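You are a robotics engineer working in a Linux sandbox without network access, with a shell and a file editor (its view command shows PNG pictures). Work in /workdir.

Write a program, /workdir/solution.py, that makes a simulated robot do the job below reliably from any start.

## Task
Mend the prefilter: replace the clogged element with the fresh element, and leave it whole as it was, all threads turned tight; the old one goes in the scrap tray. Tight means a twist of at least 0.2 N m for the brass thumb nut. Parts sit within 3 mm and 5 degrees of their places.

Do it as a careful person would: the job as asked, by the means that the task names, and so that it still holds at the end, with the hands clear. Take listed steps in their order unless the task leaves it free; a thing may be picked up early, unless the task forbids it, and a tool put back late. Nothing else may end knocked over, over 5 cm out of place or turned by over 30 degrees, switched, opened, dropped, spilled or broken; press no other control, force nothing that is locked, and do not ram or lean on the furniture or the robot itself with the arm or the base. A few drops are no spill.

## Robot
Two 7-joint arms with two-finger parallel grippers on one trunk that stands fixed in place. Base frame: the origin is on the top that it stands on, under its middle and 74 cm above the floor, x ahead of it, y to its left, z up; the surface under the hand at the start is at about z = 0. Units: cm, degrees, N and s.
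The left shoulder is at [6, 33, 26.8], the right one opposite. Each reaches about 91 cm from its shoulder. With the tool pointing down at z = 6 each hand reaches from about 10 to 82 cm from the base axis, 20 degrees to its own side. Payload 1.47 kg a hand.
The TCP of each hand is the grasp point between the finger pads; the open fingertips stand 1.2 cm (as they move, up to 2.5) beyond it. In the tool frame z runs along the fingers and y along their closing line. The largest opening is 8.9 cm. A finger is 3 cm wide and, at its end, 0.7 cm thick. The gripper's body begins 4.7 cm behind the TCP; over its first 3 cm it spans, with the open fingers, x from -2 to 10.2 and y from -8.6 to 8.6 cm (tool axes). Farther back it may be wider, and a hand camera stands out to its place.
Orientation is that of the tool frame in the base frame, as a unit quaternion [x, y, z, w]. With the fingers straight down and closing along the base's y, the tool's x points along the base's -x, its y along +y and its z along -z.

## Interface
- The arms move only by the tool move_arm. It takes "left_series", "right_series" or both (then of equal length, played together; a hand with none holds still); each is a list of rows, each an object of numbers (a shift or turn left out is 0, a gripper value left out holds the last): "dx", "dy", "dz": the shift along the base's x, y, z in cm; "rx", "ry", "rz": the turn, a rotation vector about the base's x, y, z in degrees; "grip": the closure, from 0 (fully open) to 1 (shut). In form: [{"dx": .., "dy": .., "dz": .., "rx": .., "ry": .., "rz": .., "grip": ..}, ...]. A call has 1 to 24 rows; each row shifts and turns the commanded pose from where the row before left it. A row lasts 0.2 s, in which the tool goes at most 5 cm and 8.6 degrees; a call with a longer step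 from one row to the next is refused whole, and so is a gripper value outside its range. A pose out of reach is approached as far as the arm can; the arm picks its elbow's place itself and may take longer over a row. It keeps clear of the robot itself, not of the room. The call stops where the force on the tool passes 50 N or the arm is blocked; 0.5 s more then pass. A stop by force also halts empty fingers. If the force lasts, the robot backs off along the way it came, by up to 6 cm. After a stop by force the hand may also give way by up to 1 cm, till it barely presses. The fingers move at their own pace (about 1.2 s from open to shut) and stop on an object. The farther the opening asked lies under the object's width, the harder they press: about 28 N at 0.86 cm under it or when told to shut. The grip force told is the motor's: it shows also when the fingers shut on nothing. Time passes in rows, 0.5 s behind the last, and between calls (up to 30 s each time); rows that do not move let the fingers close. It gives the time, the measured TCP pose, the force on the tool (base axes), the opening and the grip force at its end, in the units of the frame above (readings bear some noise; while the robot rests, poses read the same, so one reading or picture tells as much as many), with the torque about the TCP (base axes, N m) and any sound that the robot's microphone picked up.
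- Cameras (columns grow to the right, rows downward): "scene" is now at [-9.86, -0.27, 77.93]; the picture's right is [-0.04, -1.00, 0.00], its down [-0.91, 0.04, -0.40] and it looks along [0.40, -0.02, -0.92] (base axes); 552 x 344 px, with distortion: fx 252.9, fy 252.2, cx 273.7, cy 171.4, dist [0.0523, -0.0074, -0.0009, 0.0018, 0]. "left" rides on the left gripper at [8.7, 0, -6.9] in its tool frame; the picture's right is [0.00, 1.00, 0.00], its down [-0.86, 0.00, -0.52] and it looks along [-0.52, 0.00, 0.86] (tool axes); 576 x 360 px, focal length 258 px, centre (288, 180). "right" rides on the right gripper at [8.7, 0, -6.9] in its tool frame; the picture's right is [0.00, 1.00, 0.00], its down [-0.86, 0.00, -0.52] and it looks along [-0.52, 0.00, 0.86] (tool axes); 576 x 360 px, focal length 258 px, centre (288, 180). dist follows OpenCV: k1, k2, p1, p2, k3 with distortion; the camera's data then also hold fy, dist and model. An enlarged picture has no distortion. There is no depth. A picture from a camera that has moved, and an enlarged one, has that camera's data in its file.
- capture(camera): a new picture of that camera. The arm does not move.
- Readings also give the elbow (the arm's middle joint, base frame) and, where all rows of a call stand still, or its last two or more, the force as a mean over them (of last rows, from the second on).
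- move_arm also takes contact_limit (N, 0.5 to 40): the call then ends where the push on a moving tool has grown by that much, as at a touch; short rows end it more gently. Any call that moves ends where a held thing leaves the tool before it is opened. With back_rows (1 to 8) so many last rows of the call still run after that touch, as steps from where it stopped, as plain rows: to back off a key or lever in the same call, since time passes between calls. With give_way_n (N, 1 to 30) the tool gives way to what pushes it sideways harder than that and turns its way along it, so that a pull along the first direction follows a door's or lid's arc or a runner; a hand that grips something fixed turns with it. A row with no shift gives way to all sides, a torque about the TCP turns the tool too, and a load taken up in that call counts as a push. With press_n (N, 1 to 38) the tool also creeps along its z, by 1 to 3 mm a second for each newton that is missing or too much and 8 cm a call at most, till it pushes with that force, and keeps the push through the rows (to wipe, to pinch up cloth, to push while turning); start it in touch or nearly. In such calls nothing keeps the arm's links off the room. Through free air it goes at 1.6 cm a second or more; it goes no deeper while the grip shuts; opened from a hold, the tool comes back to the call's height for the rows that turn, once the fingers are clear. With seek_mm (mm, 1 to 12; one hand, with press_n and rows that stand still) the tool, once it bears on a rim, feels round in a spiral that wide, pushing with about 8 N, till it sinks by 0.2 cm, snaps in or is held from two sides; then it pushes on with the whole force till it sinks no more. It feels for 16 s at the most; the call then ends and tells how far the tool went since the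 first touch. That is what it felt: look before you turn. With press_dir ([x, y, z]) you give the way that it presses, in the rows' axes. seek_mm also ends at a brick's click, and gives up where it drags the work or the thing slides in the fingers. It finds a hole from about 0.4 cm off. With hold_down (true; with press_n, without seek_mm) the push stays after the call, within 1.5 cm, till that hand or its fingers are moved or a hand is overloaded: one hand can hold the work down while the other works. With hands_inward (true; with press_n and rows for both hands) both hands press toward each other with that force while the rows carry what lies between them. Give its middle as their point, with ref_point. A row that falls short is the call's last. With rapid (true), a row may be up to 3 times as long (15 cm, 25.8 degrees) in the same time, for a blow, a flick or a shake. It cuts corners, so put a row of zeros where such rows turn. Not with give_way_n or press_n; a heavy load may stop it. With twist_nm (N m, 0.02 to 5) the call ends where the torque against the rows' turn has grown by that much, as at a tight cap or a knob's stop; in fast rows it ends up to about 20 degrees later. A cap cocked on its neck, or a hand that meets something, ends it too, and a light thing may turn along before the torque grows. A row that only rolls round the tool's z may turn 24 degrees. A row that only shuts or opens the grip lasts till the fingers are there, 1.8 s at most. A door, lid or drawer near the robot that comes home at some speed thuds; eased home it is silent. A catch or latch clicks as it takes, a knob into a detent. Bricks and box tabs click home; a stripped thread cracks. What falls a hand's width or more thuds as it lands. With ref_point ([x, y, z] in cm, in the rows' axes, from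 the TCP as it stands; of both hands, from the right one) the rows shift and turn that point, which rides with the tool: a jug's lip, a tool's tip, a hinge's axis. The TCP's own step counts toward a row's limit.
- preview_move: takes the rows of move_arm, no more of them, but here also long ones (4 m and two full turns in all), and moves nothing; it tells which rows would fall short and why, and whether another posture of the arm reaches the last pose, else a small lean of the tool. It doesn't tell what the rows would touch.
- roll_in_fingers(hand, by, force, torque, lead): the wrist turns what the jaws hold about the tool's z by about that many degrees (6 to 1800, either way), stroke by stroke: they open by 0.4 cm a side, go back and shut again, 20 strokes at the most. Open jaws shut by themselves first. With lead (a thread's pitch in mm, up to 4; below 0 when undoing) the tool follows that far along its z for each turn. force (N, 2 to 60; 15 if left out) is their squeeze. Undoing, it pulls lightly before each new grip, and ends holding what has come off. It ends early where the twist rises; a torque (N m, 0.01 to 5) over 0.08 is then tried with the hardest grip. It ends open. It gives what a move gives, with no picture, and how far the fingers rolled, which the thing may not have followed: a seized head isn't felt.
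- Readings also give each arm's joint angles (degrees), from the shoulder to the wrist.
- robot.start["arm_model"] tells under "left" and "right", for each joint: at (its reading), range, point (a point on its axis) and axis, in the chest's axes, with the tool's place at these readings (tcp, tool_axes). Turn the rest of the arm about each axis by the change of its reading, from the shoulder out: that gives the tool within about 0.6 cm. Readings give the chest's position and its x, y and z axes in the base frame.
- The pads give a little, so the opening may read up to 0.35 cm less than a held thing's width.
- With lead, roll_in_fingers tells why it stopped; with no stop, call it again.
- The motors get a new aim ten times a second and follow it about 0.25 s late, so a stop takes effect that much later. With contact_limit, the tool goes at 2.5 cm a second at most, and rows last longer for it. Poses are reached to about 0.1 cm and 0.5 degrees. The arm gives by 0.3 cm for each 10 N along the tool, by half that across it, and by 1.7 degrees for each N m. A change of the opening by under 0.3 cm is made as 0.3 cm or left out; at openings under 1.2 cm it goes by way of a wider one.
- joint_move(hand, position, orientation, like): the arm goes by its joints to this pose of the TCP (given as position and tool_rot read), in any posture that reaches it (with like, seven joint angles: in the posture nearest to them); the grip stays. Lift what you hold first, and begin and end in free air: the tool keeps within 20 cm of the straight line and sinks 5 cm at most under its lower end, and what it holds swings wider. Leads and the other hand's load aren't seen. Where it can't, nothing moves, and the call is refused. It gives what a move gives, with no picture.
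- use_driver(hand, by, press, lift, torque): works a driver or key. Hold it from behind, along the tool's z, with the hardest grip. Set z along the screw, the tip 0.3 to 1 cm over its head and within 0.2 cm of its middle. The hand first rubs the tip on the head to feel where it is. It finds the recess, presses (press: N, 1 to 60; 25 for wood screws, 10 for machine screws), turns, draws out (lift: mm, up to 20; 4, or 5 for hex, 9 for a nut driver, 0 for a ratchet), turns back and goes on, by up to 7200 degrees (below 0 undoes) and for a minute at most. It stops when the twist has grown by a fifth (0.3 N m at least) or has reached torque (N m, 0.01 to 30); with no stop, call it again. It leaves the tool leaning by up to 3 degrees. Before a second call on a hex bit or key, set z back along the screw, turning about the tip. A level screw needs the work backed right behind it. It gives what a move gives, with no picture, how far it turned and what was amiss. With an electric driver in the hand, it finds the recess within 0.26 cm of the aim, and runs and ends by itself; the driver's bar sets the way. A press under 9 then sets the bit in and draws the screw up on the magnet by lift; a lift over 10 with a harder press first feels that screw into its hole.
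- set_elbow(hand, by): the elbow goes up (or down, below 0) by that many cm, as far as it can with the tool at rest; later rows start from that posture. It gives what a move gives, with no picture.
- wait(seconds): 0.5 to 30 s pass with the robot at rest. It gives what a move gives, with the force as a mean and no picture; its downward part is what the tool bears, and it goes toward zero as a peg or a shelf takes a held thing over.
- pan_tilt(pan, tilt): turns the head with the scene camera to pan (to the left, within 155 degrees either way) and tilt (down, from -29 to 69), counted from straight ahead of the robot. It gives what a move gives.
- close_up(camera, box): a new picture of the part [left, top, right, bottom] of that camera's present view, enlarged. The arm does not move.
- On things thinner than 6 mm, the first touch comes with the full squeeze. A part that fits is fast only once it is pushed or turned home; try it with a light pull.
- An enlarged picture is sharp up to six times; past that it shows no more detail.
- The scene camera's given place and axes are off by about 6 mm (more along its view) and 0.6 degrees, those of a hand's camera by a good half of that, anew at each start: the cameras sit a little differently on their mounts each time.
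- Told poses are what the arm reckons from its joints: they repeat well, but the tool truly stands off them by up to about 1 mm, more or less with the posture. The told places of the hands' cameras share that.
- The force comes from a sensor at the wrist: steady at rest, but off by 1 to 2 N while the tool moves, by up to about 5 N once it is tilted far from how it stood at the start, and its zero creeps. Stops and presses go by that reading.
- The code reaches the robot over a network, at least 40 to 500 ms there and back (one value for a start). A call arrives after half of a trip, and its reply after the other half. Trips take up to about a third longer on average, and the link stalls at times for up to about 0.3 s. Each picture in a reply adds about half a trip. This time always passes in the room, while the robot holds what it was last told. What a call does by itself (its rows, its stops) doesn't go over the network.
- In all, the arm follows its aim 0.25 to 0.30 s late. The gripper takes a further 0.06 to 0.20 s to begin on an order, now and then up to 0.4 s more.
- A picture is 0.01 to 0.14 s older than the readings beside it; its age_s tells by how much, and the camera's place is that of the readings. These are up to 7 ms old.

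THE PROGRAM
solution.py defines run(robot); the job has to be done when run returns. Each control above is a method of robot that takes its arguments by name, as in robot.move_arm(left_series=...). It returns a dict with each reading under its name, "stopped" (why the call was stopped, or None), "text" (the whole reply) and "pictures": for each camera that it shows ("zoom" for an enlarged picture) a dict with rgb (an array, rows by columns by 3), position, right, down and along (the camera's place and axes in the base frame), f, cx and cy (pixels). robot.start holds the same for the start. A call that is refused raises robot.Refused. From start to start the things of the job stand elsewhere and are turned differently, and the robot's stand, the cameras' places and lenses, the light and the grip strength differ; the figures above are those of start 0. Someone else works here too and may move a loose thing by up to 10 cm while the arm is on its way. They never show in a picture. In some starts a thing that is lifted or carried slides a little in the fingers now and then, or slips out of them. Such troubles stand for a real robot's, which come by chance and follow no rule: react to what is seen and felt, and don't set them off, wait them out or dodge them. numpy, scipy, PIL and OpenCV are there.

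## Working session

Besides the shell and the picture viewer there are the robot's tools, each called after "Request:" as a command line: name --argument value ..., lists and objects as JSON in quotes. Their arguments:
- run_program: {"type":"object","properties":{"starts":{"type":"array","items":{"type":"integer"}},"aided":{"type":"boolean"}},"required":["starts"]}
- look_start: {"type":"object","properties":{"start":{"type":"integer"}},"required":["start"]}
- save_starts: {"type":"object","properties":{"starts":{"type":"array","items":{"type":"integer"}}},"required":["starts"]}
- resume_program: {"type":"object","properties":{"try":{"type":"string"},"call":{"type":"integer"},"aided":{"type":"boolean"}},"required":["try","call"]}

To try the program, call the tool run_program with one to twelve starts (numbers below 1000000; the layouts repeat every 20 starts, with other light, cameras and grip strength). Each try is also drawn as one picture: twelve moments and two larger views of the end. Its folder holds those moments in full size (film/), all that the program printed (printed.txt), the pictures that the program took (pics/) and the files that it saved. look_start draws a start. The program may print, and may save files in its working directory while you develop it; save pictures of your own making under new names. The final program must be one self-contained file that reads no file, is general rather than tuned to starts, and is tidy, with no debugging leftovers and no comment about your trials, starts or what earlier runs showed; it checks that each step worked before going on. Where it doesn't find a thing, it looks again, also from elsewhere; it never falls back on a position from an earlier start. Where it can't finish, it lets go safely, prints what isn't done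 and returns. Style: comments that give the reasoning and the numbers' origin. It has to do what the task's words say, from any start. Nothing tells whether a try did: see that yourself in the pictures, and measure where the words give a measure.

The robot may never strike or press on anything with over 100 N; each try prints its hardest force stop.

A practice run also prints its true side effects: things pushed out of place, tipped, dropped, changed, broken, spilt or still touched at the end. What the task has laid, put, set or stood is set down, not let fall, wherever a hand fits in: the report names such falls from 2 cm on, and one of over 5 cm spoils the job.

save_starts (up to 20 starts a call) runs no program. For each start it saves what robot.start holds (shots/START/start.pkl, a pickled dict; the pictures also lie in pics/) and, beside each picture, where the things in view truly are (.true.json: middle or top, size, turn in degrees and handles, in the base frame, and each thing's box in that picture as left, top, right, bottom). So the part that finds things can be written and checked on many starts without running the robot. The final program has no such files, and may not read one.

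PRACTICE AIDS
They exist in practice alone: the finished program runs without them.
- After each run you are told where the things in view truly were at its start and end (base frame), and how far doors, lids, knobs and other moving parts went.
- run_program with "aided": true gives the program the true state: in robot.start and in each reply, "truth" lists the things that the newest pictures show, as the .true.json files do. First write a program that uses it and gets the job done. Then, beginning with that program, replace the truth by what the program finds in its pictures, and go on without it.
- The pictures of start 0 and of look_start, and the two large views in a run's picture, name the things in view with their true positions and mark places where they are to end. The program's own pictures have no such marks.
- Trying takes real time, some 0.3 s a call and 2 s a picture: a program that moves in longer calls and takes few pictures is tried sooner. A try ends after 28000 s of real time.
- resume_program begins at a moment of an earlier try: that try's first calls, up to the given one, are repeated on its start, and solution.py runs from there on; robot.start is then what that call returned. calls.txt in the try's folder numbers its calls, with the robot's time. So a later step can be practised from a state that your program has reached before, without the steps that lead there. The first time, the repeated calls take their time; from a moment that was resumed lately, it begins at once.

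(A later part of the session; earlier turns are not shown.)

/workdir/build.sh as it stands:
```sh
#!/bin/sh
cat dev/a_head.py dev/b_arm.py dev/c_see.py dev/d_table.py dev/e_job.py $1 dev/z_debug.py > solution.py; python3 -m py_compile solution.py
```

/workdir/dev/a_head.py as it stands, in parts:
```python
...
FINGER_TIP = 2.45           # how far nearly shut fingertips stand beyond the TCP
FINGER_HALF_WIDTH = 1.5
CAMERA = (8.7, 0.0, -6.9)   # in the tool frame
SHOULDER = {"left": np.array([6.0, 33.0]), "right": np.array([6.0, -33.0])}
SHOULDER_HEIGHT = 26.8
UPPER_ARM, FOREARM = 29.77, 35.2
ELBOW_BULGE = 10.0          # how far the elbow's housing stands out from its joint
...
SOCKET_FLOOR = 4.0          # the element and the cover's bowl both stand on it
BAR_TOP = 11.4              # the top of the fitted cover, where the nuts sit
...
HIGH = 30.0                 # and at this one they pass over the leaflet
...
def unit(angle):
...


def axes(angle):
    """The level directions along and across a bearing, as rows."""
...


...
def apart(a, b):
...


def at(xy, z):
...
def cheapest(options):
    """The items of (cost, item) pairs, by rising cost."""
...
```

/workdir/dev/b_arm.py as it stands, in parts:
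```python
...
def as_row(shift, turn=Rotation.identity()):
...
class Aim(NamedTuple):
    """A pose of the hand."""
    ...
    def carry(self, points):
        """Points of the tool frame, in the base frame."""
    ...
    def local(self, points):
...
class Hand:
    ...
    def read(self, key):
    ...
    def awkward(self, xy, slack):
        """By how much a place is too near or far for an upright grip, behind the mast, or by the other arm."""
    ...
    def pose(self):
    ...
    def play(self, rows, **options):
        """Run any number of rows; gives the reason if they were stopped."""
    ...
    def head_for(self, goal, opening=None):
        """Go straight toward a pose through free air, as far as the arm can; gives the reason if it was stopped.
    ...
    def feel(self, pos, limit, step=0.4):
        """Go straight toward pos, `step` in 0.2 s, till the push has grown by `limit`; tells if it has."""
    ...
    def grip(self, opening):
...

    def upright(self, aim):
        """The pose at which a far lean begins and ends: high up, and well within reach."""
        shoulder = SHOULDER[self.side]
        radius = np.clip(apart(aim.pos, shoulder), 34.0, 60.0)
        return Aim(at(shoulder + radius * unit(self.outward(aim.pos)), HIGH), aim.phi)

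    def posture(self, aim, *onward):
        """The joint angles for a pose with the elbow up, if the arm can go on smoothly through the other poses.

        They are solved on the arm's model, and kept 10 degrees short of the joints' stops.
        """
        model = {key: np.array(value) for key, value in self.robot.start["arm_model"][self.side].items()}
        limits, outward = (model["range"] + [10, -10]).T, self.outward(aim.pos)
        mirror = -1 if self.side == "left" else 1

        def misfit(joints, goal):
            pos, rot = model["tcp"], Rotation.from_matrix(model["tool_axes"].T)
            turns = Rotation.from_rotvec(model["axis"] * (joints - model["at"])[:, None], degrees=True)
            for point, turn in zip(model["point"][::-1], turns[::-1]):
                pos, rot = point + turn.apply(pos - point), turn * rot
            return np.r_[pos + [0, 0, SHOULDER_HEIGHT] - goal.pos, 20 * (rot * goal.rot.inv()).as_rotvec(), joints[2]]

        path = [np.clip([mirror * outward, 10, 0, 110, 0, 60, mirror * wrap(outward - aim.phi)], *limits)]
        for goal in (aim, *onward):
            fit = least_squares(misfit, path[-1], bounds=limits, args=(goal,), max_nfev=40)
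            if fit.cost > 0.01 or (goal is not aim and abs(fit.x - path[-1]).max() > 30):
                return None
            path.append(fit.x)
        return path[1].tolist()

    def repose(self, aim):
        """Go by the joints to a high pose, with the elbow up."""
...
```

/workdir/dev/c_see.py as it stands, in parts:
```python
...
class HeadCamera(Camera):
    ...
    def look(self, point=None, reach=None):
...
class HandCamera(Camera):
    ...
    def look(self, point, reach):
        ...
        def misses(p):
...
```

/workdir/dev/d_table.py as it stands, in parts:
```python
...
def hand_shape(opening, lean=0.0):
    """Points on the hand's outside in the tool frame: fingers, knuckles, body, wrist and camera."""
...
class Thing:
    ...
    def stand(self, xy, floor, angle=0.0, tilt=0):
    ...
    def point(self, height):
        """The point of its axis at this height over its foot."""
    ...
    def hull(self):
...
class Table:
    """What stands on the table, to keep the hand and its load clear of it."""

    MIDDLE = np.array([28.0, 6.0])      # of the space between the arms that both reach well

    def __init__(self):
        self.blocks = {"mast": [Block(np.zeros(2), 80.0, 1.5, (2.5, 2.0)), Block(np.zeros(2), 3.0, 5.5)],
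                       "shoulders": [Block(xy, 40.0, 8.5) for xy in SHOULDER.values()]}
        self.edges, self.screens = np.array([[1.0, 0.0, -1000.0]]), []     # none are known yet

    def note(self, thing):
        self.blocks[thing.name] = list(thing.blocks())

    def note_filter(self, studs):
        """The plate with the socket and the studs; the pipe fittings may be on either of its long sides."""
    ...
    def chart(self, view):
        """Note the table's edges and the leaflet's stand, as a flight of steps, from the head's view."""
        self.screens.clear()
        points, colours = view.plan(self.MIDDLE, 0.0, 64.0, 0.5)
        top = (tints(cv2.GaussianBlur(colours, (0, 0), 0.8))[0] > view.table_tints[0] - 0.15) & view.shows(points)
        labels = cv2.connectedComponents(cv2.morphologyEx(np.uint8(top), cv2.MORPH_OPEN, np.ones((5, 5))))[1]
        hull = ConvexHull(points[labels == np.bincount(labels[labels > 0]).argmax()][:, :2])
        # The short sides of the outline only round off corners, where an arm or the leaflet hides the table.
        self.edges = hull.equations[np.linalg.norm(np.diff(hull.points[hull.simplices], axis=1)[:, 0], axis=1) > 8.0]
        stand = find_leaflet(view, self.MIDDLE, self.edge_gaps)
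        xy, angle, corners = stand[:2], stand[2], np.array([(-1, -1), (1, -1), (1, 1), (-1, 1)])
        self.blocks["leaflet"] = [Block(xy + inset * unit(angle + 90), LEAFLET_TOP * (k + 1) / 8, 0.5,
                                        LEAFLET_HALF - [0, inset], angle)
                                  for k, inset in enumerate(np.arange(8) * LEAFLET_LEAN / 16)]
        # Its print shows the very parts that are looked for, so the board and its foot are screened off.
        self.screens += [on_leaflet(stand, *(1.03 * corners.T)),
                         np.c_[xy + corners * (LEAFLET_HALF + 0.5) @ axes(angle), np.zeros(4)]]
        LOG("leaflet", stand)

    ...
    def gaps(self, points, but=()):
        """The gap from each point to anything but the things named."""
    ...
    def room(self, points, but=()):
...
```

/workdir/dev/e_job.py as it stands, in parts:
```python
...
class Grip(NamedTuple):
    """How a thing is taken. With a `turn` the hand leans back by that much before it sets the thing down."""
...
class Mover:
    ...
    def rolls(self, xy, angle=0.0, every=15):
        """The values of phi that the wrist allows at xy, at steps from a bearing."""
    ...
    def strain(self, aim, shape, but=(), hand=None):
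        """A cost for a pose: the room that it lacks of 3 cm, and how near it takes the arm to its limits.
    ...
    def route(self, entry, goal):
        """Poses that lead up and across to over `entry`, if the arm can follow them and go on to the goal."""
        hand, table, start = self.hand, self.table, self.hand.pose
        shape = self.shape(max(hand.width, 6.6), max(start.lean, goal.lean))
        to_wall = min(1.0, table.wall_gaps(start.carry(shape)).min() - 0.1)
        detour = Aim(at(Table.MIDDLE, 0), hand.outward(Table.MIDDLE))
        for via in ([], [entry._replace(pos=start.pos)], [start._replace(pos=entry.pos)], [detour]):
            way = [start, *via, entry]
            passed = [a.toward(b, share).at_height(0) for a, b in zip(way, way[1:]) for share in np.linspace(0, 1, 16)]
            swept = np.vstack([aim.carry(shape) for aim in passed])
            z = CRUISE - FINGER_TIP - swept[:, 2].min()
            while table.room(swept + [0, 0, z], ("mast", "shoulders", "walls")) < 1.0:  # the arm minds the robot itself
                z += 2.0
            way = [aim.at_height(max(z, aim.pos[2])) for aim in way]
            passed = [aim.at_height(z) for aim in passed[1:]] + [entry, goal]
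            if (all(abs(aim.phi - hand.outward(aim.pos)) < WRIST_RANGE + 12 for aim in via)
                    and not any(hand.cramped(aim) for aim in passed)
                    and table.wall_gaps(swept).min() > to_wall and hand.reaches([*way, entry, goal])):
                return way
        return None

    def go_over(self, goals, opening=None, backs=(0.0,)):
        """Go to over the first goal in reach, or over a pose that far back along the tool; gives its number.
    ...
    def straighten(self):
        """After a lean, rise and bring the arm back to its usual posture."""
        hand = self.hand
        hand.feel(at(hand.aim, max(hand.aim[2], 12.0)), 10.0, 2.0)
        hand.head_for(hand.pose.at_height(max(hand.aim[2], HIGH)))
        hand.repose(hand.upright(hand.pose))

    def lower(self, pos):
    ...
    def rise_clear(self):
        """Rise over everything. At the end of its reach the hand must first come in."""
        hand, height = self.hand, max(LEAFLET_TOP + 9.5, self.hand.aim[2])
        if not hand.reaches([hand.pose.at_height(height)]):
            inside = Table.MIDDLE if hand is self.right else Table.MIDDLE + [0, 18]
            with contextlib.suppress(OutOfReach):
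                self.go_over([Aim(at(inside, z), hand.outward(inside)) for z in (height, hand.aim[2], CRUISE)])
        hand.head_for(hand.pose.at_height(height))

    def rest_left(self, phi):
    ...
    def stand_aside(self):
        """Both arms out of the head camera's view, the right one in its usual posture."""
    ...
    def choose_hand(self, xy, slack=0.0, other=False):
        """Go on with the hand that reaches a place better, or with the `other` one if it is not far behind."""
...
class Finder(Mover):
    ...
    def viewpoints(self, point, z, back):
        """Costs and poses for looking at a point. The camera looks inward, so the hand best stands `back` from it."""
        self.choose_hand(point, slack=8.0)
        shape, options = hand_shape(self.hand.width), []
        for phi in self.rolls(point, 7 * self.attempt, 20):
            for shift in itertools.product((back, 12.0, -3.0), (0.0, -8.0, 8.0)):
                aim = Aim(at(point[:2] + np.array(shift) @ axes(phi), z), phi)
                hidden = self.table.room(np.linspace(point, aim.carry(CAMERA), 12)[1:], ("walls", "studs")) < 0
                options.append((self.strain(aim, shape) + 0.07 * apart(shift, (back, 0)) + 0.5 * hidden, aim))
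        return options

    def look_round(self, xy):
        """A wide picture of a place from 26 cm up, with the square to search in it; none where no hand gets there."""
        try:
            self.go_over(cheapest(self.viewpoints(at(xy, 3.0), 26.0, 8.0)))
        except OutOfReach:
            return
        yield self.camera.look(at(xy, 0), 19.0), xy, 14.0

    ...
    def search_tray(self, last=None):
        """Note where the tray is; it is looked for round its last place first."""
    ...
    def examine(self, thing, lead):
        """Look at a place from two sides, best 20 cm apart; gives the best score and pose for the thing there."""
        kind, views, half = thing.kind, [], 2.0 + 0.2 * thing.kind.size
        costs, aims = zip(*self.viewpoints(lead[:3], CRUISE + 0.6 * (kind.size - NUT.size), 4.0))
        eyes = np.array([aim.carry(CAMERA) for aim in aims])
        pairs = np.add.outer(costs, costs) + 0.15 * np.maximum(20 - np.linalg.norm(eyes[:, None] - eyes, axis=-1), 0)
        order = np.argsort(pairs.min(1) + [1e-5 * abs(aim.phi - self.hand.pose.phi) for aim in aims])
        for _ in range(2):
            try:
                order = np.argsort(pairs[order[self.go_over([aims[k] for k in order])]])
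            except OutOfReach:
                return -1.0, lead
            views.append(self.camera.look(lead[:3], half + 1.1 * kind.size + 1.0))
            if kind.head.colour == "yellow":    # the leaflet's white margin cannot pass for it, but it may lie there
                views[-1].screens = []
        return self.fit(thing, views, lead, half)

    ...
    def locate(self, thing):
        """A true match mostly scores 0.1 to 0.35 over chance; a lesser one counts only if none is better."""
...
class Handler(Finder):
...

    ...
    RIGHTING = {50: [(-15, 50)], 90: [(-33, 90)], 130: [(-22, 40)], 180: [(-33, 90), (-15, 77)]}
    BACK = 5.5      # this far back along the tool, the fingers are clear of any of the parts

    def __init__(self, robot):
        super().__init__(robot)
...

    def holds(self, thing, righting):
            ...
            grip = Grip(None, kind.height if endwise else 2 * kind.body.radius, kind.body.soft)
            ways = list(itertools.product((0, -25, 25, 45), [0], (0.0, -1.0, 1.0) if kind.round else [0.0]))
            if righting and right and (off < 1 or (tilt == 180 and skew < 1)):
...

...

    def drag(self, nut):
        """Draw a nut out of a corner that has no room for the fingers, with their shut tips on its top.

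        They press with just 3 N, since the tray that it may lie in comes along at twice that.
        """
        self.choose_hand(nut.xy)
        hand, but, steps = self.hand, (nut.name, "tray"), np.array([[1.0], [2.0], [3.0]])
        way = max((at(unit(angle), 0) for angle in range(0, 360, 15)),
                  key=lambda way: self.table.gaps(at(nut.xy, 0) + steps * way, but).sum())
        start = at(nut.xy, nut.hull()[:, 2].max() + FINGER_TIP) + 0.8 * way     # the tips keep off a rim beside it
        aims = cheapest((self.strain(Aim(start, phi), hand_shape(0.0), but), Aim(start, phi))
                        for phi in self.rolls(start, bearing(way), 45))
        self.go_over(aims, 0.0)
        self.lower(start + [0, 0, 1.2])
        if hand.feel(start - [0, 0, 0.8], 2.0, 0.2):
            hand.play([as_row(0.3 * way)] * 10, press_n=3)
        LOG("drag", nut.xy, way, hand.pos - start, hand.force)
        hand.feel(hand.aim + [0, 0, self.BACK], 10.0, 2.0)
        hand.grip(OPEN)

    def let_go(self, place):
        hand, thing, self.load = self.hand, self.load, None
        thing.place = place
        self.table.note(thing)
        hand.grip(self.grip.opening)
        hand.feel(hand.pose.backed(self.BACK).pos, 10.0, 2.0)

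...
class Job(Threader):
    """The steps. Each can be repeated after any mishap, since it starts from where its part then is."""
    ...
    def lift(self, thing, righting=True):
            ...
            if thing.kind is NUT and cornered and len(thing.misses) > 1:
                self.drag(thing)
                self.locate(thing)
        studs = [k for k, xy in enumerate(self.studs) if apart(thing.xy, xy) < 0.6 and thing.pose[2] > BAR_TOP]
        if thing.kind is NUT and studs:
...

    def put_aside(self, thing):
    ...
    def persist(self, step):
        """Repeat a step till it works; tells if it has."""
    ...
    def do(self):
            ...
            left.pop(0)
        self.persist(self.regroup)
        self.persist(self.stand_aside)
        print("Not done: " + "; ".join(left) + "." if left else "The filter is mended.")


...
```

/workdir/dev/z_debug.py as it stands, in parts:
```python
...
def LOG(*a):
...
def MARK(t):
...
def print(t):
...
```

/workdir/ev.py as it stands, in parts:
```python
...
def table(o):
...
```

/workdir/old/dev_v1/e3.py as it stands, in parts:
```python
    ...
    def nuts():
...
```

View /workdir/pics/m.png

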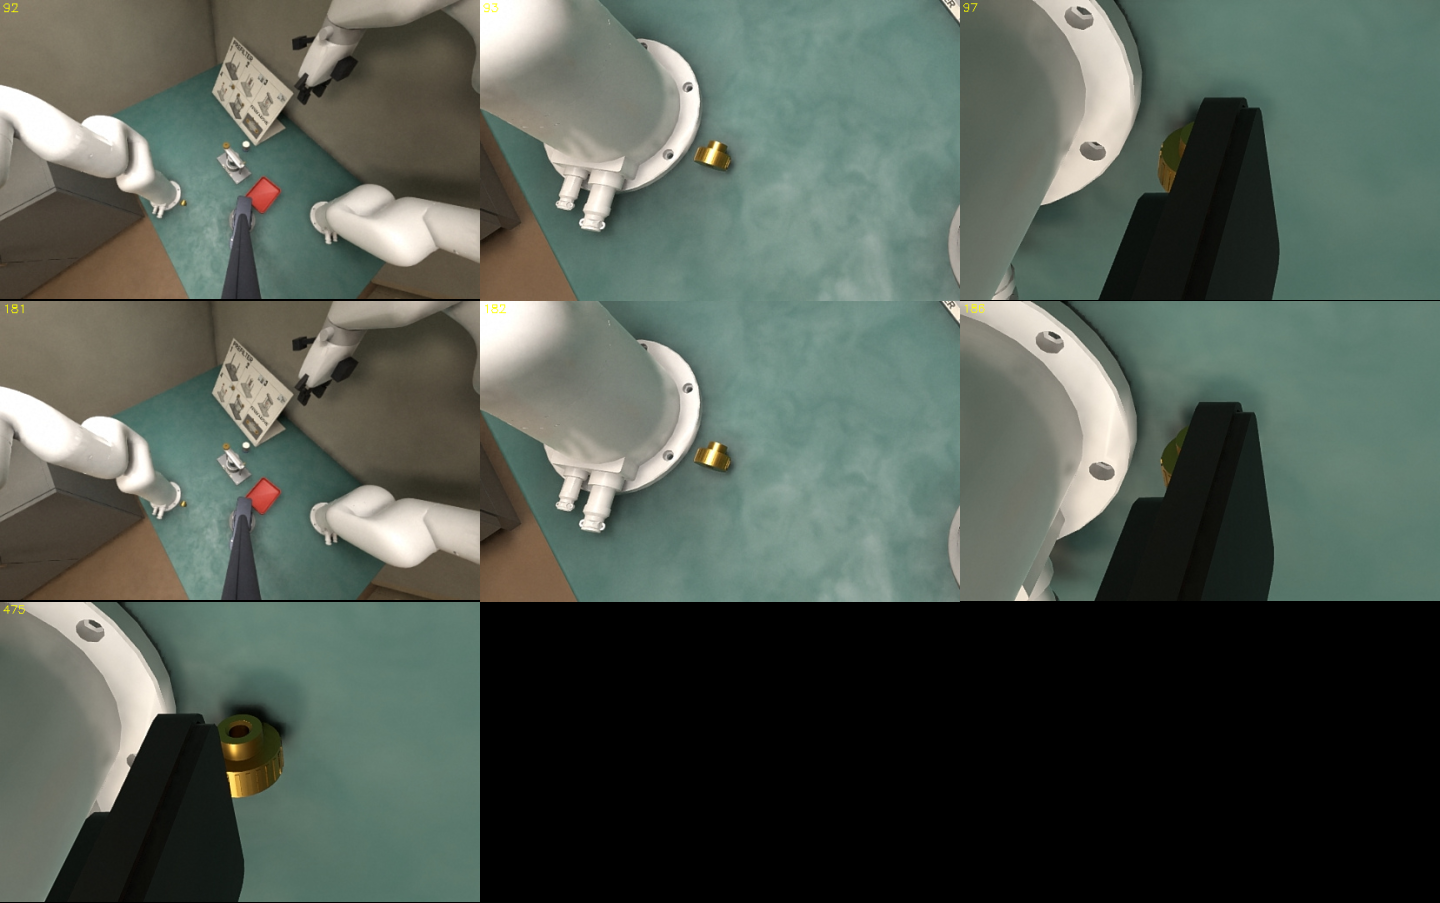

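```bash
cd /workdir && head -c 400 runs/044_start220/printed.txt; python3 - <<'E'
p='dev/e_job.py'; s=open(p).read()
old=s[s.index('        shape, options = hand_shape(self.hand.width), []\n'):s.index('    def look_round(')]
new='''        width, options = self.hand.width, []
        for phi in self.rolls(point, 7 * self.attempt, 20):
            for shift in itertools.product((back, 12.0, -3.0), (0.0, -8.0, 8.0)):
                aim = Aim(at(point[:2] + np.array(shift) @ axes(phi), z), phi)
                sight = np.linspace(point, aim.carry(CAMERA), 24)[2:]
                finger = abs(abs(aim.local(sight)) - [0.0, width / 2 + 1.0, 0.0]) < [2.0, 1.6, FINGER_TIP + 0.5]
                hidden = 0.5 * (self.table.room(sight, ("walls", "studs")) < 0) + 5.0 * finger.all(1).any()
                options.append((self.strain(aim, hand_shape(width)) + 0.07 * apart(shift, (back, 0)) + hidden, aim))
        return options

'''
s=s.replace(old,new)
old=s[s.index('    def drag(self, nut):'):s.index('    def let_go(')]
new='''    def drag(self, nut):
        """Draw a nut out of a corner that has no room for the fingers, with their shut tips on its top.

        They press with just 3 N, since the tray that it may lie in comes along at twice that.
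        """
        self.choose_hand(nut.xy)
        hand, but, steps = self.hand, (nut.name, "tray"), np.array([[1.0], [2.0], [3.0]])
        way = max((at(unit(angle), 0) for angle in range(0, 360, 15)),
                  key=lambda way: self.table.gaps(at(nut.xy, 0) + steps * way, but).sum())
        top, options = at(nut.xy, nut.hull()[:, 2].max()), []
        for phi, lean in itertools.product(self.rolls(top), self.LEANS):
            # Flat tips keep off a rim beside the nut; leaning ones touch it with their lower edge.
            tip = Aim(top + (0.3 if lean else 0.8) * way, phi, lean)
            touch = Grip(tip._replace(pos=tip.carry([np.sign(lean) * FINGER_HALF_WIDTH, 0, -FINGER_TIP])), 0.0, False)
            cost = self.strain(touch.aim, hand_shape(0.0, lean), but) + 0.02 * abs(lean)
            options.append((cost + 2 * sum(map(touch.resembles, nut.misses)), touch))
        touches = cheapest(options)
        nut.misses.append(touches[self.go_over([touch.aim for touch in touches], 0.0)])
        start = nut.misses[-1].aim.pos
        self.lower(start + [0, 0, 1.2])
        if hand.feel(start - [0, 0, 0.8], 2.0, 0.2):
            hand.play([as_row(0.3 * way)] * 12, press_n=3, press_dir=[0, 0, -1])
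        LOG("drag", nut.xy, way, nut.misses[-1].aim, hand.pos - start, hand.force, sorted(o[0] for o in options)[:5])
        hand.feel(hand.aim + [0, 0, self.BACK], 10.0, 2.0)

'''
s=s.replace(old,new)
s=s.replace("list(itertools.product((0, -25, 25, 45), [0],","list(itertools.product(self.LEANS, [0],")
s=s.replace('''    BACK = 5.5      # this''','''    LEANS = (0, -25, 25, 45)    # for getting at what lies close to something high
    BACK = 5.5      # this''')
old='''                self.drag(thing)
                self.locate(thing)
'''
new='''                with contextlib.suppress(OutOfReach):
                    self.drag(thing)
                    self.locate(thing)
'''
assert old in s; s=s.replace(old,new)
old='''            try:
                order = np.argsort(pairs[order[self.go_over([aims[k] for k in order])]])
'''
assert old in s
open(p,'w').write(s)
E
grep -n "def examine" -A18 dev/e_job.py | head -30
```

```text
['stopped', 'text', 'time', 'chest position', 'chest axes', 'head pan, tilt', 'truth', 'pictures', 'arm_model']
start [15.2 -8.1 18.2] [ 84.1 -40.9 -13.6 158.5 -10.2  62.1 -40.8] [  5.7 -48.4  52.3] 11.2
raised [15.2 -8.1 18.2] [ 84.1 -40.9 -13.6 158.5 -10.2  62.1 -40.8] [  5.7 -48.4  52.3] 11.2
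[ 69.7 -39.8  -0.  158.7  -0.1  61.2 -49.7]
reposed [15.2 -8.1 18.2] [ 68.9 -39.8   0.8 158.7   0.4  61325:    def examine(self, thing, lead):
326-        """Look at a place from two sides, best 20 cm apart; gives the best score and pose for the thing there."""
327-        kind, views, half = thing.kind, [], 2.0 + 0.2 * thing.kind.size
328-        costs, aims = zip(*self.viewpoints(lead[:3], CRUISE + 0.6 * (kind.size - NUT.size), 4.0))
329-        eyes = np.array([aim.carry(CAMERA) for aim in aims])
330-        pairs = np.add.outer(costs, costs) + 0.15 * np.maximum(20 - np.linalg.norm(eyes[:, None] - eyes, axis=-1), 0)
331-        order = np.argsort(pairs.min(1) + [1e-5 * abs(aim.phi - self.hand.pose.phi) for aim in aims])
332-        for _ in range(2):
333-            try:
334-                order = np.argsort(pairs[order[self.go_over([aims[k] for k in order])]])
335-            except OutOfReach:
336-                return -1.0, lead
337-            views.append(self.camera.look(lead[:3], half + 1.1 * kind.size + 1.0))
338-            if kind.head.colour == "yellow":    # the leaflet's white margin cannot pass for it, but it may lie there
339-                views[-1].screens = []
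340-        return self.fit(thing, views, lead, half)
341-
342-    def fit(self, thing, views, lead, half):
343-        """The best score and pose within `half` of a lead: each view's guesses are fitted to both views."""
```

```bash
cd /workdir && cat > dev/r1.py <<'E'


# ======== resume harness (practice only) ========
def run(robot):
    robot.start["pictures"] = {s: robot.capture(camera=s)["pictures"][s] for s in ("left", "right")}
    job = Job(robot)
    job.studs = [np.array(s) for s in STUDS]; job.cameras[job.right].mount = np.array(MOUNT); job.head.shift += SHIFT
    job.right.grip(4.4); job.stand_aside()
    job.first_view = job.head.look(); job.table.chart(job.first_view); job.table.note_filter(job.studs)
    for nut, stud in zip(job.nuts, job.studs): nut.stand(stud, BAR_TOP)
    for thing in (job.cover, job.old): thing.stand(job.centre, SOCKET_FLOOR, job.axis - 90)
    job.fresh.stand(np.array(FRESH_AT), 0.0)
    for thing in job.things: job.table.note(thing)
    job.search_tray()
    job.nuts[0].stand(np.array(NUT_AT), 0.0); job.nuts[0].place = "astray"
    print(str(job.persist(lambda: job.put_aside(job.nuts[0])))); MARK("end")
    job.persist(job.regroup); job.persist(job.stand_aside)
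STUDS, MOUNT, SHIFT = ([19.59, 3.28], [26.35, 10.05]), [0.35, 0.10, -0.25, -0.10, 0.17, 0.02], [0.32, -0.68, 0.0]
FRESH_AT, NUT_AT = [32.6, 2.6], [3.9, 24.4]
E
./build.sh dev/r1.py
```

```text
(no output)
```

Request:
resume_program --try "051_start216" --call 91 --aided true

```text
start 216: the program ran to its end; ended at 627 s after 312 calls; force stops 0; side effects: sf nut is still touched; picture: runs/052_start216/film.png
truly, at the start (base frame, cm): fresh element middle [32.7, 2.3, 2.5], turned -5.0 degrees; filter cover middle [23.0, 6.7, 7.7], turned -135.0 degrees; brass thumb nut middle [26.4, 10.1, 12.3], turned -135.0 degrees; brass thumb nut middle [19.6, 3.3, 12.3], turned -135.0 degrees; clogged element middle [23.0, 6.7, 6.5], turned -135.0 degrees; scrap top [12.7, -6.8, 0.4], turned -43.0 degrees; leaflet middle [57.1, 4.5, 13.3], turned -139.0 degrees; scrap tray middle [12.7, -6.8, 1.1], turned -43.0 degrees
truly, at the end (base frame, cm): fresh element middle [32.7, 2.3, 2.5], turned -5.0 degrees; brass thumb nut middle [26.4, 10.1, 12.3], turned -135.0 degrees; brass thumb nut middle [3.2, 24.7, 24.4], turned 95.0 degrees; scrap tray middle [11.6, -7.3, 1.1], turned -34.0 degrees
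False
```

```bash
cd /workdir && d=$(ls -d runs/* | tail -1); echo $d; grep -v "guesses\|? preview\|repose" $d/log.txt | cut -c1-260 | head -80
```

```text
runs/052_start216
   4  186.3 leaflet [57.10 4.90 -138.90]
   5  186.3 tray ([11.62 -7.18] 146.31)
   6  186.3 go_over 0 ([3.82 15.86 17.30] 20.00 0.00) z 17.30 2
  12  192.7 go_over 0 ([-7.38 20.30 17.30] 200.00 0.00) z 17.30 3
  17  203.1 examine first nut right 0.08 [3.62 24.19 1.61 180.00 90.00 0.00] (TRUE (3.70 24.50 1.30) 83.00 90) ((0.08 93) (0.07 50) (0.07 0) (0.06 50) (0.06 50) (0.05 58) (0.00 50))
  24  214.3 go_over 0 ([-7.38 20.30 26.00] 200.00 0.00) z 26.00 2
  35  231.2 go_over 0 ([34.87 24.14 26.00] 140.00 0.00) z 26.00 2
  39  238.1 go_over 0 ([42.39 0.88 26.00] 80.00 0.00) z 26.00 2
  42  241.6 go_over 0 ([22.52 21.74 26.00] 20.00 0.00) z 26.00 2
  46  245.9 go_over 0 ([16.39 0.88 26.00] 80.00 0.00) z 26.00 2
  55  260.7 go_over 0 ([49.00 45.00 26.00] 0.00 0.00) z 26.00 2
  63  273.1 go_over 0 ([35.21 -19.79 26.00] 80.00 0.00) z 26.00 2
  72  285.8 go_over 0 ([68.39 26.88 26.00] 80.00 0.00) z 26.00 2
  75  289.7 go_over 0 ([64.92 33.18 26.00] -100.00 0.00) z 26.00 2
  84  308.2   grips ((12.31 118 -25 0) (15.60 103 -25 0) (17.00 118 -25 0) (17.57 -47 45 0))
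 103  308.2 go_over 3 ([2.07 22.99 2.99] 45.00 45) z 30.00 2
 107  317.6 TROUBLE it found no way there; nothing moved
 109  319.0 go_over 0 ([4.58 15.70 17.30] 27.00 0.00) z 17.30 2
 115  321.1 go_over 0 ([-8.29 22.73 17.30] 187.00 0.00) z 17.30 3
 120  330.8 examine first nut right 0.08 [3.52 24.24 1.54 182.91 90.00 0.00] (TRUE (3.70 24.50 1.30) 83.00 90) ((0.08 90) (0.05 55) (0.04 47) (0.01 50) (-0.00 50) (-0.01 129) (-0.03 50))
 126  340.6 go_over 0 ([-8.29 22.73 26.00] 187.00 0.00) z 26.00 2
 136  356.4 go_over 0 ([47.71 14.64 26.00] -33.00 0.00) z 26.00 2
 140  364.0 go_over 0 ([41.42 0.99 26.00] 87.00 0.00) z 26.00 2
 144  370.1 go_over 0 ([22.13 22.63 26.00] 27.00 0.00) z 26.00 2
 149  375.8 go_over 0 ([18.13 0.36 26.00] 67.00 0.00) z 26.00 2
 159  391.1 go_over 0 ([48.94 45.97 26.00] 7.00 0.00) z 26.00 2
 167  402.8 go_over 0 ([33.64 -20.60 26.00] 87.00 0.00) z 26.00 2
 176  415.3 go_over 0 ([67.42 26.99 26.00] 87.00 0.00) z 26.00 2
 179  419.2 go_over 0 ([66.37 33.02 26.00] -93.00 0.00) z 26.00 2
 187  437.7   grips ((15.57 105 -25 0) (16.24 0 45 0) (16.96 -45 45 0) (17.69 -90 45 0))
 198  437.7 go_over 1 ([3.26 22.52 2.99] 92.91 45) z 30.00 2
 205  463.5 grip first nut 1.79 [0.30 -0.30 -0.10] False 0 [104.00 35.00 -14.00 138.00 -10.00 -38.00 13.00]
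 208  473.8    ! move_arm right hand out of reach, approached as far as the arm can: row 5 (row 5: the arm would meet the other arm; short by 1.0 cm and 0.0
 209  473.8 TROUBLE it found no way there; nothing moved
 211  478.7    ! move_arm right hand out of reach, approached as far as the arm can: row 1 (row 1: the arm would meet the other arm; short by 1.9 cm and 0.0
 212  478.7 TROUBLE it found no way there; nothing moved
 214  483.5    ! move_arm right hand out of reach, approached as far as the arm can: row 1 (row 1: the arm would meet the other arm; short by 1.9 cm and 0.0
 215  483.5 TROUBLE it found no way there; nothing moved
 217  488.2    ! move_arm right hand out of reach, approached as far as the arm can: row 1 (row 1: the arm would meet the other arm; short by 1.9 cm and 0.0
 218  488.2 TROUBLE it found no way there; nothing moved
 220  493.0    ! move_arm right hand out of reach, approached as far as the arm can: row 1 (row 1: the arm would meet the other arm; short by 1.9 cm and 0.0
 221  493.0 TROUBLE it found no way there; nothing moved
 223  497.6    ! move_arm right hand out of reach, approached as far as the arm can: row 1 (row 1: the arm would meet the other arm; short by 1.9 cm and 0.0
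 224  497.6 TROUBLE it found no way there; nothing moved
 226  502.3    ! move_arm right hand out of reach, approached as far as the arm can: row 1 (row 1: the arm would meet the other arm; short by 1.9 cm and 0.0
 227  502.3 TROUBLE it found no way there; nothing moved
 229  507.7    ! move_arm right hand out of reach, approached as far as the arm can: row 1 (row 1: the arm would meet the other arm; short by 1.9 cm and 0.0
 230  507.7 TROUBLE it found no way there; nothing moved
 232  513.2    ! move_arm right hand out of reach, approached as far as the arm can: row 1 (row 1: the arm would meet the other arm; short by 1.8 cm and 0.0
 233  513.2 TROUBLE it found no way there; nothing moved
 235  517.6    ! move_arm right hand out of reach, approached as far as the arm can: row 1 (row 1: the arm would meet the other arm; short by 1.8 cm and 0.0
 236  517.6 TROUBLE it found no way there; nothing moved
 238  522.2    ! move_arm right hand out of reach, approached as far as the arm can: row 1 (row 1: the arm would meet the other arm; short by 1.8 cm and 0.0
 239  522.2 TROUBLE it found no way there; nothing moved
 239  522.2 DONE end
 241  526.7    ! move_arm right hand out of reach, approached as far as the arm can: row 1 (row 1: the arm would meet the other arm; short by 1.8 cm and 0.0
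 242  526.7 TROUBLE it found no way there; nothing moved
 244  531.2    ! move_arm right hand out of reach, approached as far as the arm can: row 1 (row 1: the arm would meet the other arm; short by 1.8 cm and 0.0
 245  531.2 TROUBLE it found no way there; nothing moved
 247  535.7    ! move_arm right hand out of reach, approached as far as the arm can: row 1 (row 1: the arm would meet the other arm; short by 1.8 cm and 0.0
 248  535.7 TROUBLE it found no way there; nothing moved
 250  540.0    ! move_arm right hand out of reach, approached as far as the arm can: row 1 (row 1: the arm would meet the other arm; short by 1.8 cm and 0.0
 251  540.0 TROUBLE it found no way there; nothing moved
 253  544.4    ! move_arm right hand out of reach, approached as far as the arm can: row 1 (row 1: the arm would meet the other arm; short by 1.8 cm and 0.0
 254  544.4 TROUBLE it found no way there; nothing moved
 256  548.9    ! move_arm right hand out of reach, approached as far as the arm can: row 1 (row 1: the arm would meet the other arm; short by 1.8 cm and 0.0
 257  548.9 TROUBLE it found no way there; nothing moved
 259  553.3    ! move_arm right hand out of reach, approached as far as the arm can: row 1 (row 1: the arm would meet the other arm; short by 1.8 cm and 0.0
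 260  553.3 TROUBLE it found no way there; nothing moved
 262  557.8    ! move_arm right hand out of reach, approached as far as the arm can: row 1 (row 1: the arm would meet the other arm; short by 1.9 cm and 0.0
 263  557.8 TROUBLE it found no way there; nothing moved
 265  562.1    ! move_arm right hand out of reach, approached as far as the arm can: row 1 (row 1: the arm would meet the other arm; short by 1.8 cm and 0.0
 266  562.1 TROUBLE it found no way there; nothing moved
 268  566.5    ! move_arm right hand out of reach, approached as far as the arm can: row 1 (row 1: the arm would meet the other arm; short by 1.9 cm and 0.0
 269  566.5 TROUBLE it found no way there; nothing moved
 271  570.8    ! move_arm right hand out of reach, approached as far as the arm can: row 1 (row 1: the arm would meet the other arm; short by 1.9 cm and 0.0
 272  570.8 TROUBLE it found no way there; nothing moved
 274  575.2    ! move_arm right hand out of reach, approached as far as the arm can: row 1 (row 1: the arm would meet the other arm; short by 1.9 cm and 0.0
 275  575.2 TROUBLE it found no way there; nothing moved
 278  577.3    ! move_arm right hand out of reach, approached as far as the arm can: row 1 (row 1: the arm would meet the other arm; short by 1.9 cm and 0.0
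```

```bash
cd /workdir && python3 - <<'E'
p='dev/b_arm.py'; s=open(p).read()
old=s[s.index('    def upright(self, aim):'):s.index('    def posture(')]
new='''    def upright(self, aim):
        """The pose at which a far lean begins and ends: high up, well within reach and clear of the robot itself."""
        shoulder, outward = SHOULDER[self.side], self.outward(aim.pos)
        xy = shoulder + np.clip(apart(aim.pos, shoulder), 34.0, 60.0) * unit(outward)
        xy = MIDDLE if self.awkward(xy, 0.0) else xy
        return Aim(at(xy, HIGH), aim.phi + self.outward(xy) - outward)

'''
s=s.replace(old,new); open(p,'w').write(s)

p='dev/d_table.py'; s=open(p).read()
s=s.replace('''    MIDDLE = np.array([28.0, 6.0])      # of the space between the arms that both reach well

''','').replace('self.MIDDLE','MIDDLE'); open(p,'w').write(s)
p='dev/a_head.py'; s=open(p).read()
old='''SHOULDER_HEIGHT = 26.8
'''
s=s.replace(old,old+'''MIDDLE = np.array([28.0, 6.0])  # of the space between the arms that both reach well
'''); open(p,'w').write(s)

p='dev/e_job.py'; s=open(p).read()
s=s.replace('Table.MIDDLE','MIDDLE')
old='''        hand.repose(hand.upright(hand.pose))
'''
new='''        upright = hand.upright(hand.pose)
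        if hand.aim[2] < HIGH - 1.0:    # the other arm is in the way, so it has to draw back as it rises
            hand.head_for(hand.pose._replace(pos=upright.pos))
        hand.repose(upright)
'''
assert old in s; s=s.replace(old,new)
old='''        self.persist(self.regroup)
        self.persist(self.stand_aside)
'''
new='''        if not self.persist(self.regroup) and self.load:     # it cannot be carried off, so it is set down right there
            with contextlib.suppress(Trouble, self.robot.Refused):
                self.hand.feel(at(self.hand.aim, 0.0), 3.0)
                self.let_go("astray")
        self.persist(self.stand_aside)
'''
assert old in s; s=s.replace(old,new)
open(p,'w').write(s)
E
grep -n "MIDDLE" *.py dev/*.py | grep "Table.MIDDLE\|T.MIDDLE" | head; ./build.sh dev/r1.py
```

```text
solution.py:1006:        detour = Aim(at(Table.MIDDLE, 0), hand.outward(Table.MIDDLE))
solution.py:1064:            inside = Table.MIDDLE if hand is self.right else Table.MIDDLE + [0, 18]
solution.py:1149:        yield self.head.look(at(Table.MIDDLE, 0), 28.0), Table.MIDDLE, 26.0
solution.py:1151:            xy = Table.MIDDLE + shift
solution.py:1158:        now, before = (Plan(view, Table.MIDDLE, 1.5, 60.0, 0.3) for view in (self.head.look(), self.first_view))
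t10.py:11:    pts,col=v.plan(Table.MIDDLE,0,64,0.5)
t4.py:16:    P,c=w.plan(T.MIDDLE,0,T.HALF,T.CELL); c[T.distance<0]*=np.float32([1,.3,1])
```

Request:
resume_program --try "051_start216" --call 91 --aided true

```text
start 216: the program ran to its end; ended at 1536 s after 921 calls; force stops 0; side effects: none; picture: runs/053_start216/film.png
truly, at the start (base frame, cm): fresh element middle [32.7, 2.3, 2.5], turned -5.0 degrees; filter cover middle [23.0, 6.7, 7.7], turned -135.0 degrees; brass thumb nut middle [26.4, 10.1, 12.3], turned -135.0 degrees; brass thumb nut middle [19.6, 3.3, 12.3], turned -135.0 degrees; clogged element middle [23.0, 6.7, 6.5], turned -135.0 degrees; scrap top [12.7, -6.8, 0.4], turned -43.0 degrees; leaflet middle [57.1, 4.5, 13.3], turned -139.0 degrees; scrap tray middle [12.7, -6.8, 1.1], turned -43.0 degrees
truly, at the end (base frame, cm): fresh element middle [32.7, 2.3, 2.5], turned -5.0 degrees; filter cover middle [23.0, 6.7, 7.7], turned -135.0 degrees; brass thumb nut middle [26.4, 10.1, 12.3], turned -135.0 degrees; brass thumb nut middle [3.7, 24.5, 1.3], turned 83.0 degrees; clogged element middle [23.0, 6.7, 6.5], turned -135.0 degrees; scrap top [11.6, -7.3, 0.4], turned -34.0 degrees
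False
```

```bash
cd /workdir && d=$(ls -d runs/* | tail -1); echo $d; grep -v "guesses\|? preview\|repose\| z 26.00" $d/log.txt | cut -c1-260 | head -70
```

```text
runs/053_start216
   4  186.3 leaflet [57.10 4.90 -138.90]
   5  186.3 tray ([11.62 -7.18] 146.31)
   6  186.3 go_over 0 ([3.82 15.86 17.30] 20.00 0.00) z 17.30 2
  12  192.3 go_over 0 ([-7.38 20.30 17.30] 200.00 0.00) z 17.30 3
  14  199.7    ! elbow low (22.10 -9.72 35.99) (44.80 73.40 98.90 97.40 -72.20 96.10 -10.70)
  15  201.6    ! elbow low (22.11 -9.29 34.71) (45.50 76.40 101.20 97.10 -74.70 98.90 -55.20)
  17  203.0 examine first nut right 0.10 [3.63 24.18 1.54 180.00 90.00 0.00] (TRUE (3.70 24.50 1.30) 83.00 90) ((0.10 90) (0.09 42) (0.09 50) (0.08 0) (0.08 0) (-0.00 50) (-0.01 50))
  17  203.0   grips ((12.30 118 -25 0) (15.59 103 -25 0) (16.98 118 -25 0) (17.54 -47 45 0))
  42  203.0 go_over 3 ([2.07 22.98 2.99] 45.00 45) z 30.00 2
  49  219.5 TROUBLE it found no way there; nothing moved
  51  220.9 go_over 0 ([4.59 15.69 17.30] 27.00 0.00) z 17.30 2
  58  224.7 go_over 0 ([-8.28 22.72 17.30] 187.00 0.00) z 17.30 3
  62  233.3 examine first nut right 0.10 [3.56 24.26 1.61 185.46 90.00 0.00] (TRUE (3.70 24.50 1.30) 83.00 90) ((0.10 90) (0.07 47) (0.06 53) (0.03 50) (0.02 50) (0.01 11) (0.01 140))
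  62  233.3   grips ((15.09 108 -25 0) (17.95 -87 45 0) (18.09 48 45 0) (18.80 -57 45 0))
  72  233.3 go_over 1 ([1.51 24.07 2.99] 5.46 45) z 30.00 3
  76  244.9 TROUBLE it found no way there; nothing moved
  80  250.5    ! elbow     gap 9.65
  80  250.5    ! move_arm the right forearm leant on something, up to 45 N | stopped in row 7 (right hand): the arm was blocked (forearm on something outside); the commanded pose is now the measured one
  83  255.7 go_over 0 ([5.54 15.95 17.30] 34.00 0.00) z 17.30 2
  90  261.4 go_over 0 ([-8.09 21.36 17.30] 194.00 0.00) z 17.30 3
  95  272.4 examine first nut right 0.10 [3.56 24.20 1.54 182.55 90.00 0.00] (TRUE (3.70 24.50 1.30) 83.00 90) ((0.10 90) (0.08 50) (0.06 50) (0.05 3) (0.04 11) (0.03 50) (0.02 180))
 163  376.3 go_over 0 ([3.96 23.43 5.37] 135.00 45) z 30.00 2
 166  382.4    ! move_arm right hand out of reach, approached as far as the arm can: row 1 (row 1: the arm would meet the other arm; short by 0.9 cm and 0.0
 172  411.0 drag [3.56 24.20] [-0.26 -0.97 0.00] ([3.96 23.43 5.37] 135.00 45) [-0.03 0.03 23.57] [-0.40 -0.50 0.00] (17.94 18.22 18.87 19.39 20.21)
 176  417.0 go_over 0 ([1.61 15.47 17.30] 194.00 0.00) z 17.30 2
 182  421.1 go_over 0 ([14.66 14.98 17.30] -6.00 0.00) z 17.30 3
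 186  430.4 examine first nut right 0.06 [3.88 24.68 1.54 169.07 90.00 0.00] (TRUE (3.70 24.50 1.30) 83.00 90) ((0.06 90) (0.04 55) (0.03 90) (0.03 0) (0.02 45) (0.02 180) (0.01 50))
 209  466.8 go_over 0 ([45.70 -0.53 26.00] 54.00 0.00) z 27.30 2
 213  472.6 go_over 0 ([21.63 23.47 26.00] 34.00 0.00) z 27.30 2
 254  536.9   grips ((19.40 107 -25 0) (19.93 -43 45 0) (20.99 -88 45 0) (21.15 47 45 0))
 261  536.9 go_over 1 ([2.42 23.46 2.99] 49.07 45) z 30.00 2
 263  540.6 TROUBLE it found no way there; nothing moved
 269  546.3 go_over 0 ([6.86 16.67 17.30] 41.00 0.00) z 17.30 2
 276  551.3 go_over 0 ([-7.33 20.38 17.30] 201.00 0.00) z 17.30 3
 281  562.4 examine first nut right 0.08 [3.58 24.22 1.64 185.46 90.00 0.00] (TRUE (3.70 24.50 1.30) 83.00 90) ((0.05 50) (0.04 0) (0.04 0) (0.04 90) (0.03 50) (0.02 53) (0.00 137))
 349  670.8 go_over 0 ([2.85 23.76 5.37] 15.00 45) z 30.00 2
 351  673.4 TROUBLE it found no way there; nothing moved
 357  679.8 go_over 0 ([4.69 15.75 17.30] 28.00 0.00) z 17.30 2
 364  684.7 go_over 0 ([-8.30 22.55 17.30] 188.00 0.00) z 17.30 3
 369  694.6 examine first nut right 0.10 [3.62 24.26 1.54 180.00 92.55 0.00] (TRUE (3.70 24.50 1.30) 83.00 90) ((0.06 50) (0.05 50) (0.05 6) (0.02 90) (0.02 50) (-0.01 129) (-0.03 116))
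 436  802.5 go_over 0 ([2.90 23.80 5.37] 15.00 45) z 30.00 2
 438  805.9 TROUBLE it found no way there; nothing moved
 444  813.2 go_over 0 ([2.80 15.76 17.30] 15.00 0.00) z 17.30 2
 451  819.1 go_over 0 ([-7.97 21.16 17.30] 195.00 0.00) z 17.30 3
 456  830.6 examine first nut right 0.10 [3.60 24.27 1.54 182.55 90.00 0.00] (TRUE (3.70 24.50 1.30) 83.00 90) ((0.09 90) (0.09 45) (0.08 47) (0.07 50) (0.07 11) (0.06 5) (-0.01 34))
 523  933.0 go_over 0 ([2.87 23.81 5.37] 15.00 45) z 30.00 2
 525  936.4 TROUBLE it found no way there; nothing moved
 531  943.8 go_over 0 ([3.82 15.73 17.30] 22.00 0.00) z 17.30 2
 537  949.6 go_over 0 ([-7.53 19.78 17.30] 202.00 0.00) z 17.30 3
 542  959.7 examine first nut right 0.08 [3.62 24.23 1.55 180.00 90.00 0.00] (TRUE (3.70 24.50 1.30) 83.00 90) ((0.07 95) (0.07 50) (0.07 0) (0.07 50) (0.06 8) (0.01 151) (-0.03 50))
 610 1069.1 go_over 0 ([2.89 23.76 5.37] 15.00 45) z 30.00 2
 612 1071.7 TROUBLE it found no way there; nothing moved
 618 1078.1 go_over 0 ([4.87 15.78 17.30] 29.00 0.00) z 17.30 2
 625 1083.2 go_over 0 ([-8.23 22.35 17.30] 189.00 0.00) z 17.30 3
 630 1093.0 examine first nut right 0.10 [3.59 24.19 1.54 180.00 90.00 0.00] (TRUE (3.70 24.50 1.30) 83.00 90) ((0.09 90) (0.08 47) (0.06 50) (0.03 50) (0.01 50) (-0.00 145) (-0.02 50))
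 699 1198.2 go_over 0 ([2.87 23.73 5.37] 15.00 45) z 30.00 2
 701 1201.0 TROUBLE it found no way there; nothing moved
 707 1207.2 go_over 0 ([2.92 15.67 17.30] 16.00 0.00) z 17.30 2
 713 1213.3 go_over 0 ([-7.94 20.88 17.30] 196.00 0.00) z 17.30 3
 718 1223.6 examine first nut right 0.10 [3.60 24.17 1.62 182.55 90.00 0.00] (TRUE (3.70 24.50 1.30) 83.00 90) ((0.09 90) (0.08 39) (0.08 50) (0.07 50) (0.06 0) (0.01 148) (-0.00 34))
 785 1331.0 go_over 0 ([2.88 23.71 5.37] 15.00 45) z 30.00 2
 787 1333.7 TROUBLE it found no way there; nothing moved
 793 1340.3 go_over 0 ([3.97 15.64 17.30] 23.00 0.00) z 17.30 2
 799 1345.3 go_over 0 ([-7.44 19.49 17.30] 203.00 0.00) z 17.30 3
 804 1355.5 examine first nut right 0.08 [3.63 24.18 1.62 185.46 90.00 0.00] (TRUE (3.70 24.50 1.30) 83.00 90) ((0.07 47) (0.07 47) (0.07 93) (0.07 3) (0.06 3) (-0.02 50) (-0.03 129))
 870 1462.0 go_over 0 ([2.90 23.71 5.37] 15.00 45) z 30.00 2
 872 1465.5 TROUBLE it found no way there; nothing moved
 878 1472.7 go_over 0 ([5.03 15.75 17.30] 30.00 0.00) z 17.30 2
 885 1477.8 go_over 0 ([-8.19 22.09 17.30] 190.00 0.00) z 17.30 3
 890 1487.6 examine first nut right 0.11 [3.56 24.25 1.61 185.46 90.00 0.00] (TRUE (3.70 24.50 1.30) 83.00 90) ((0.11 90) (0.10 47) (0.07 45) (0.04 50) (0.02 50) (0.02 162) (-0.00 45))
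```

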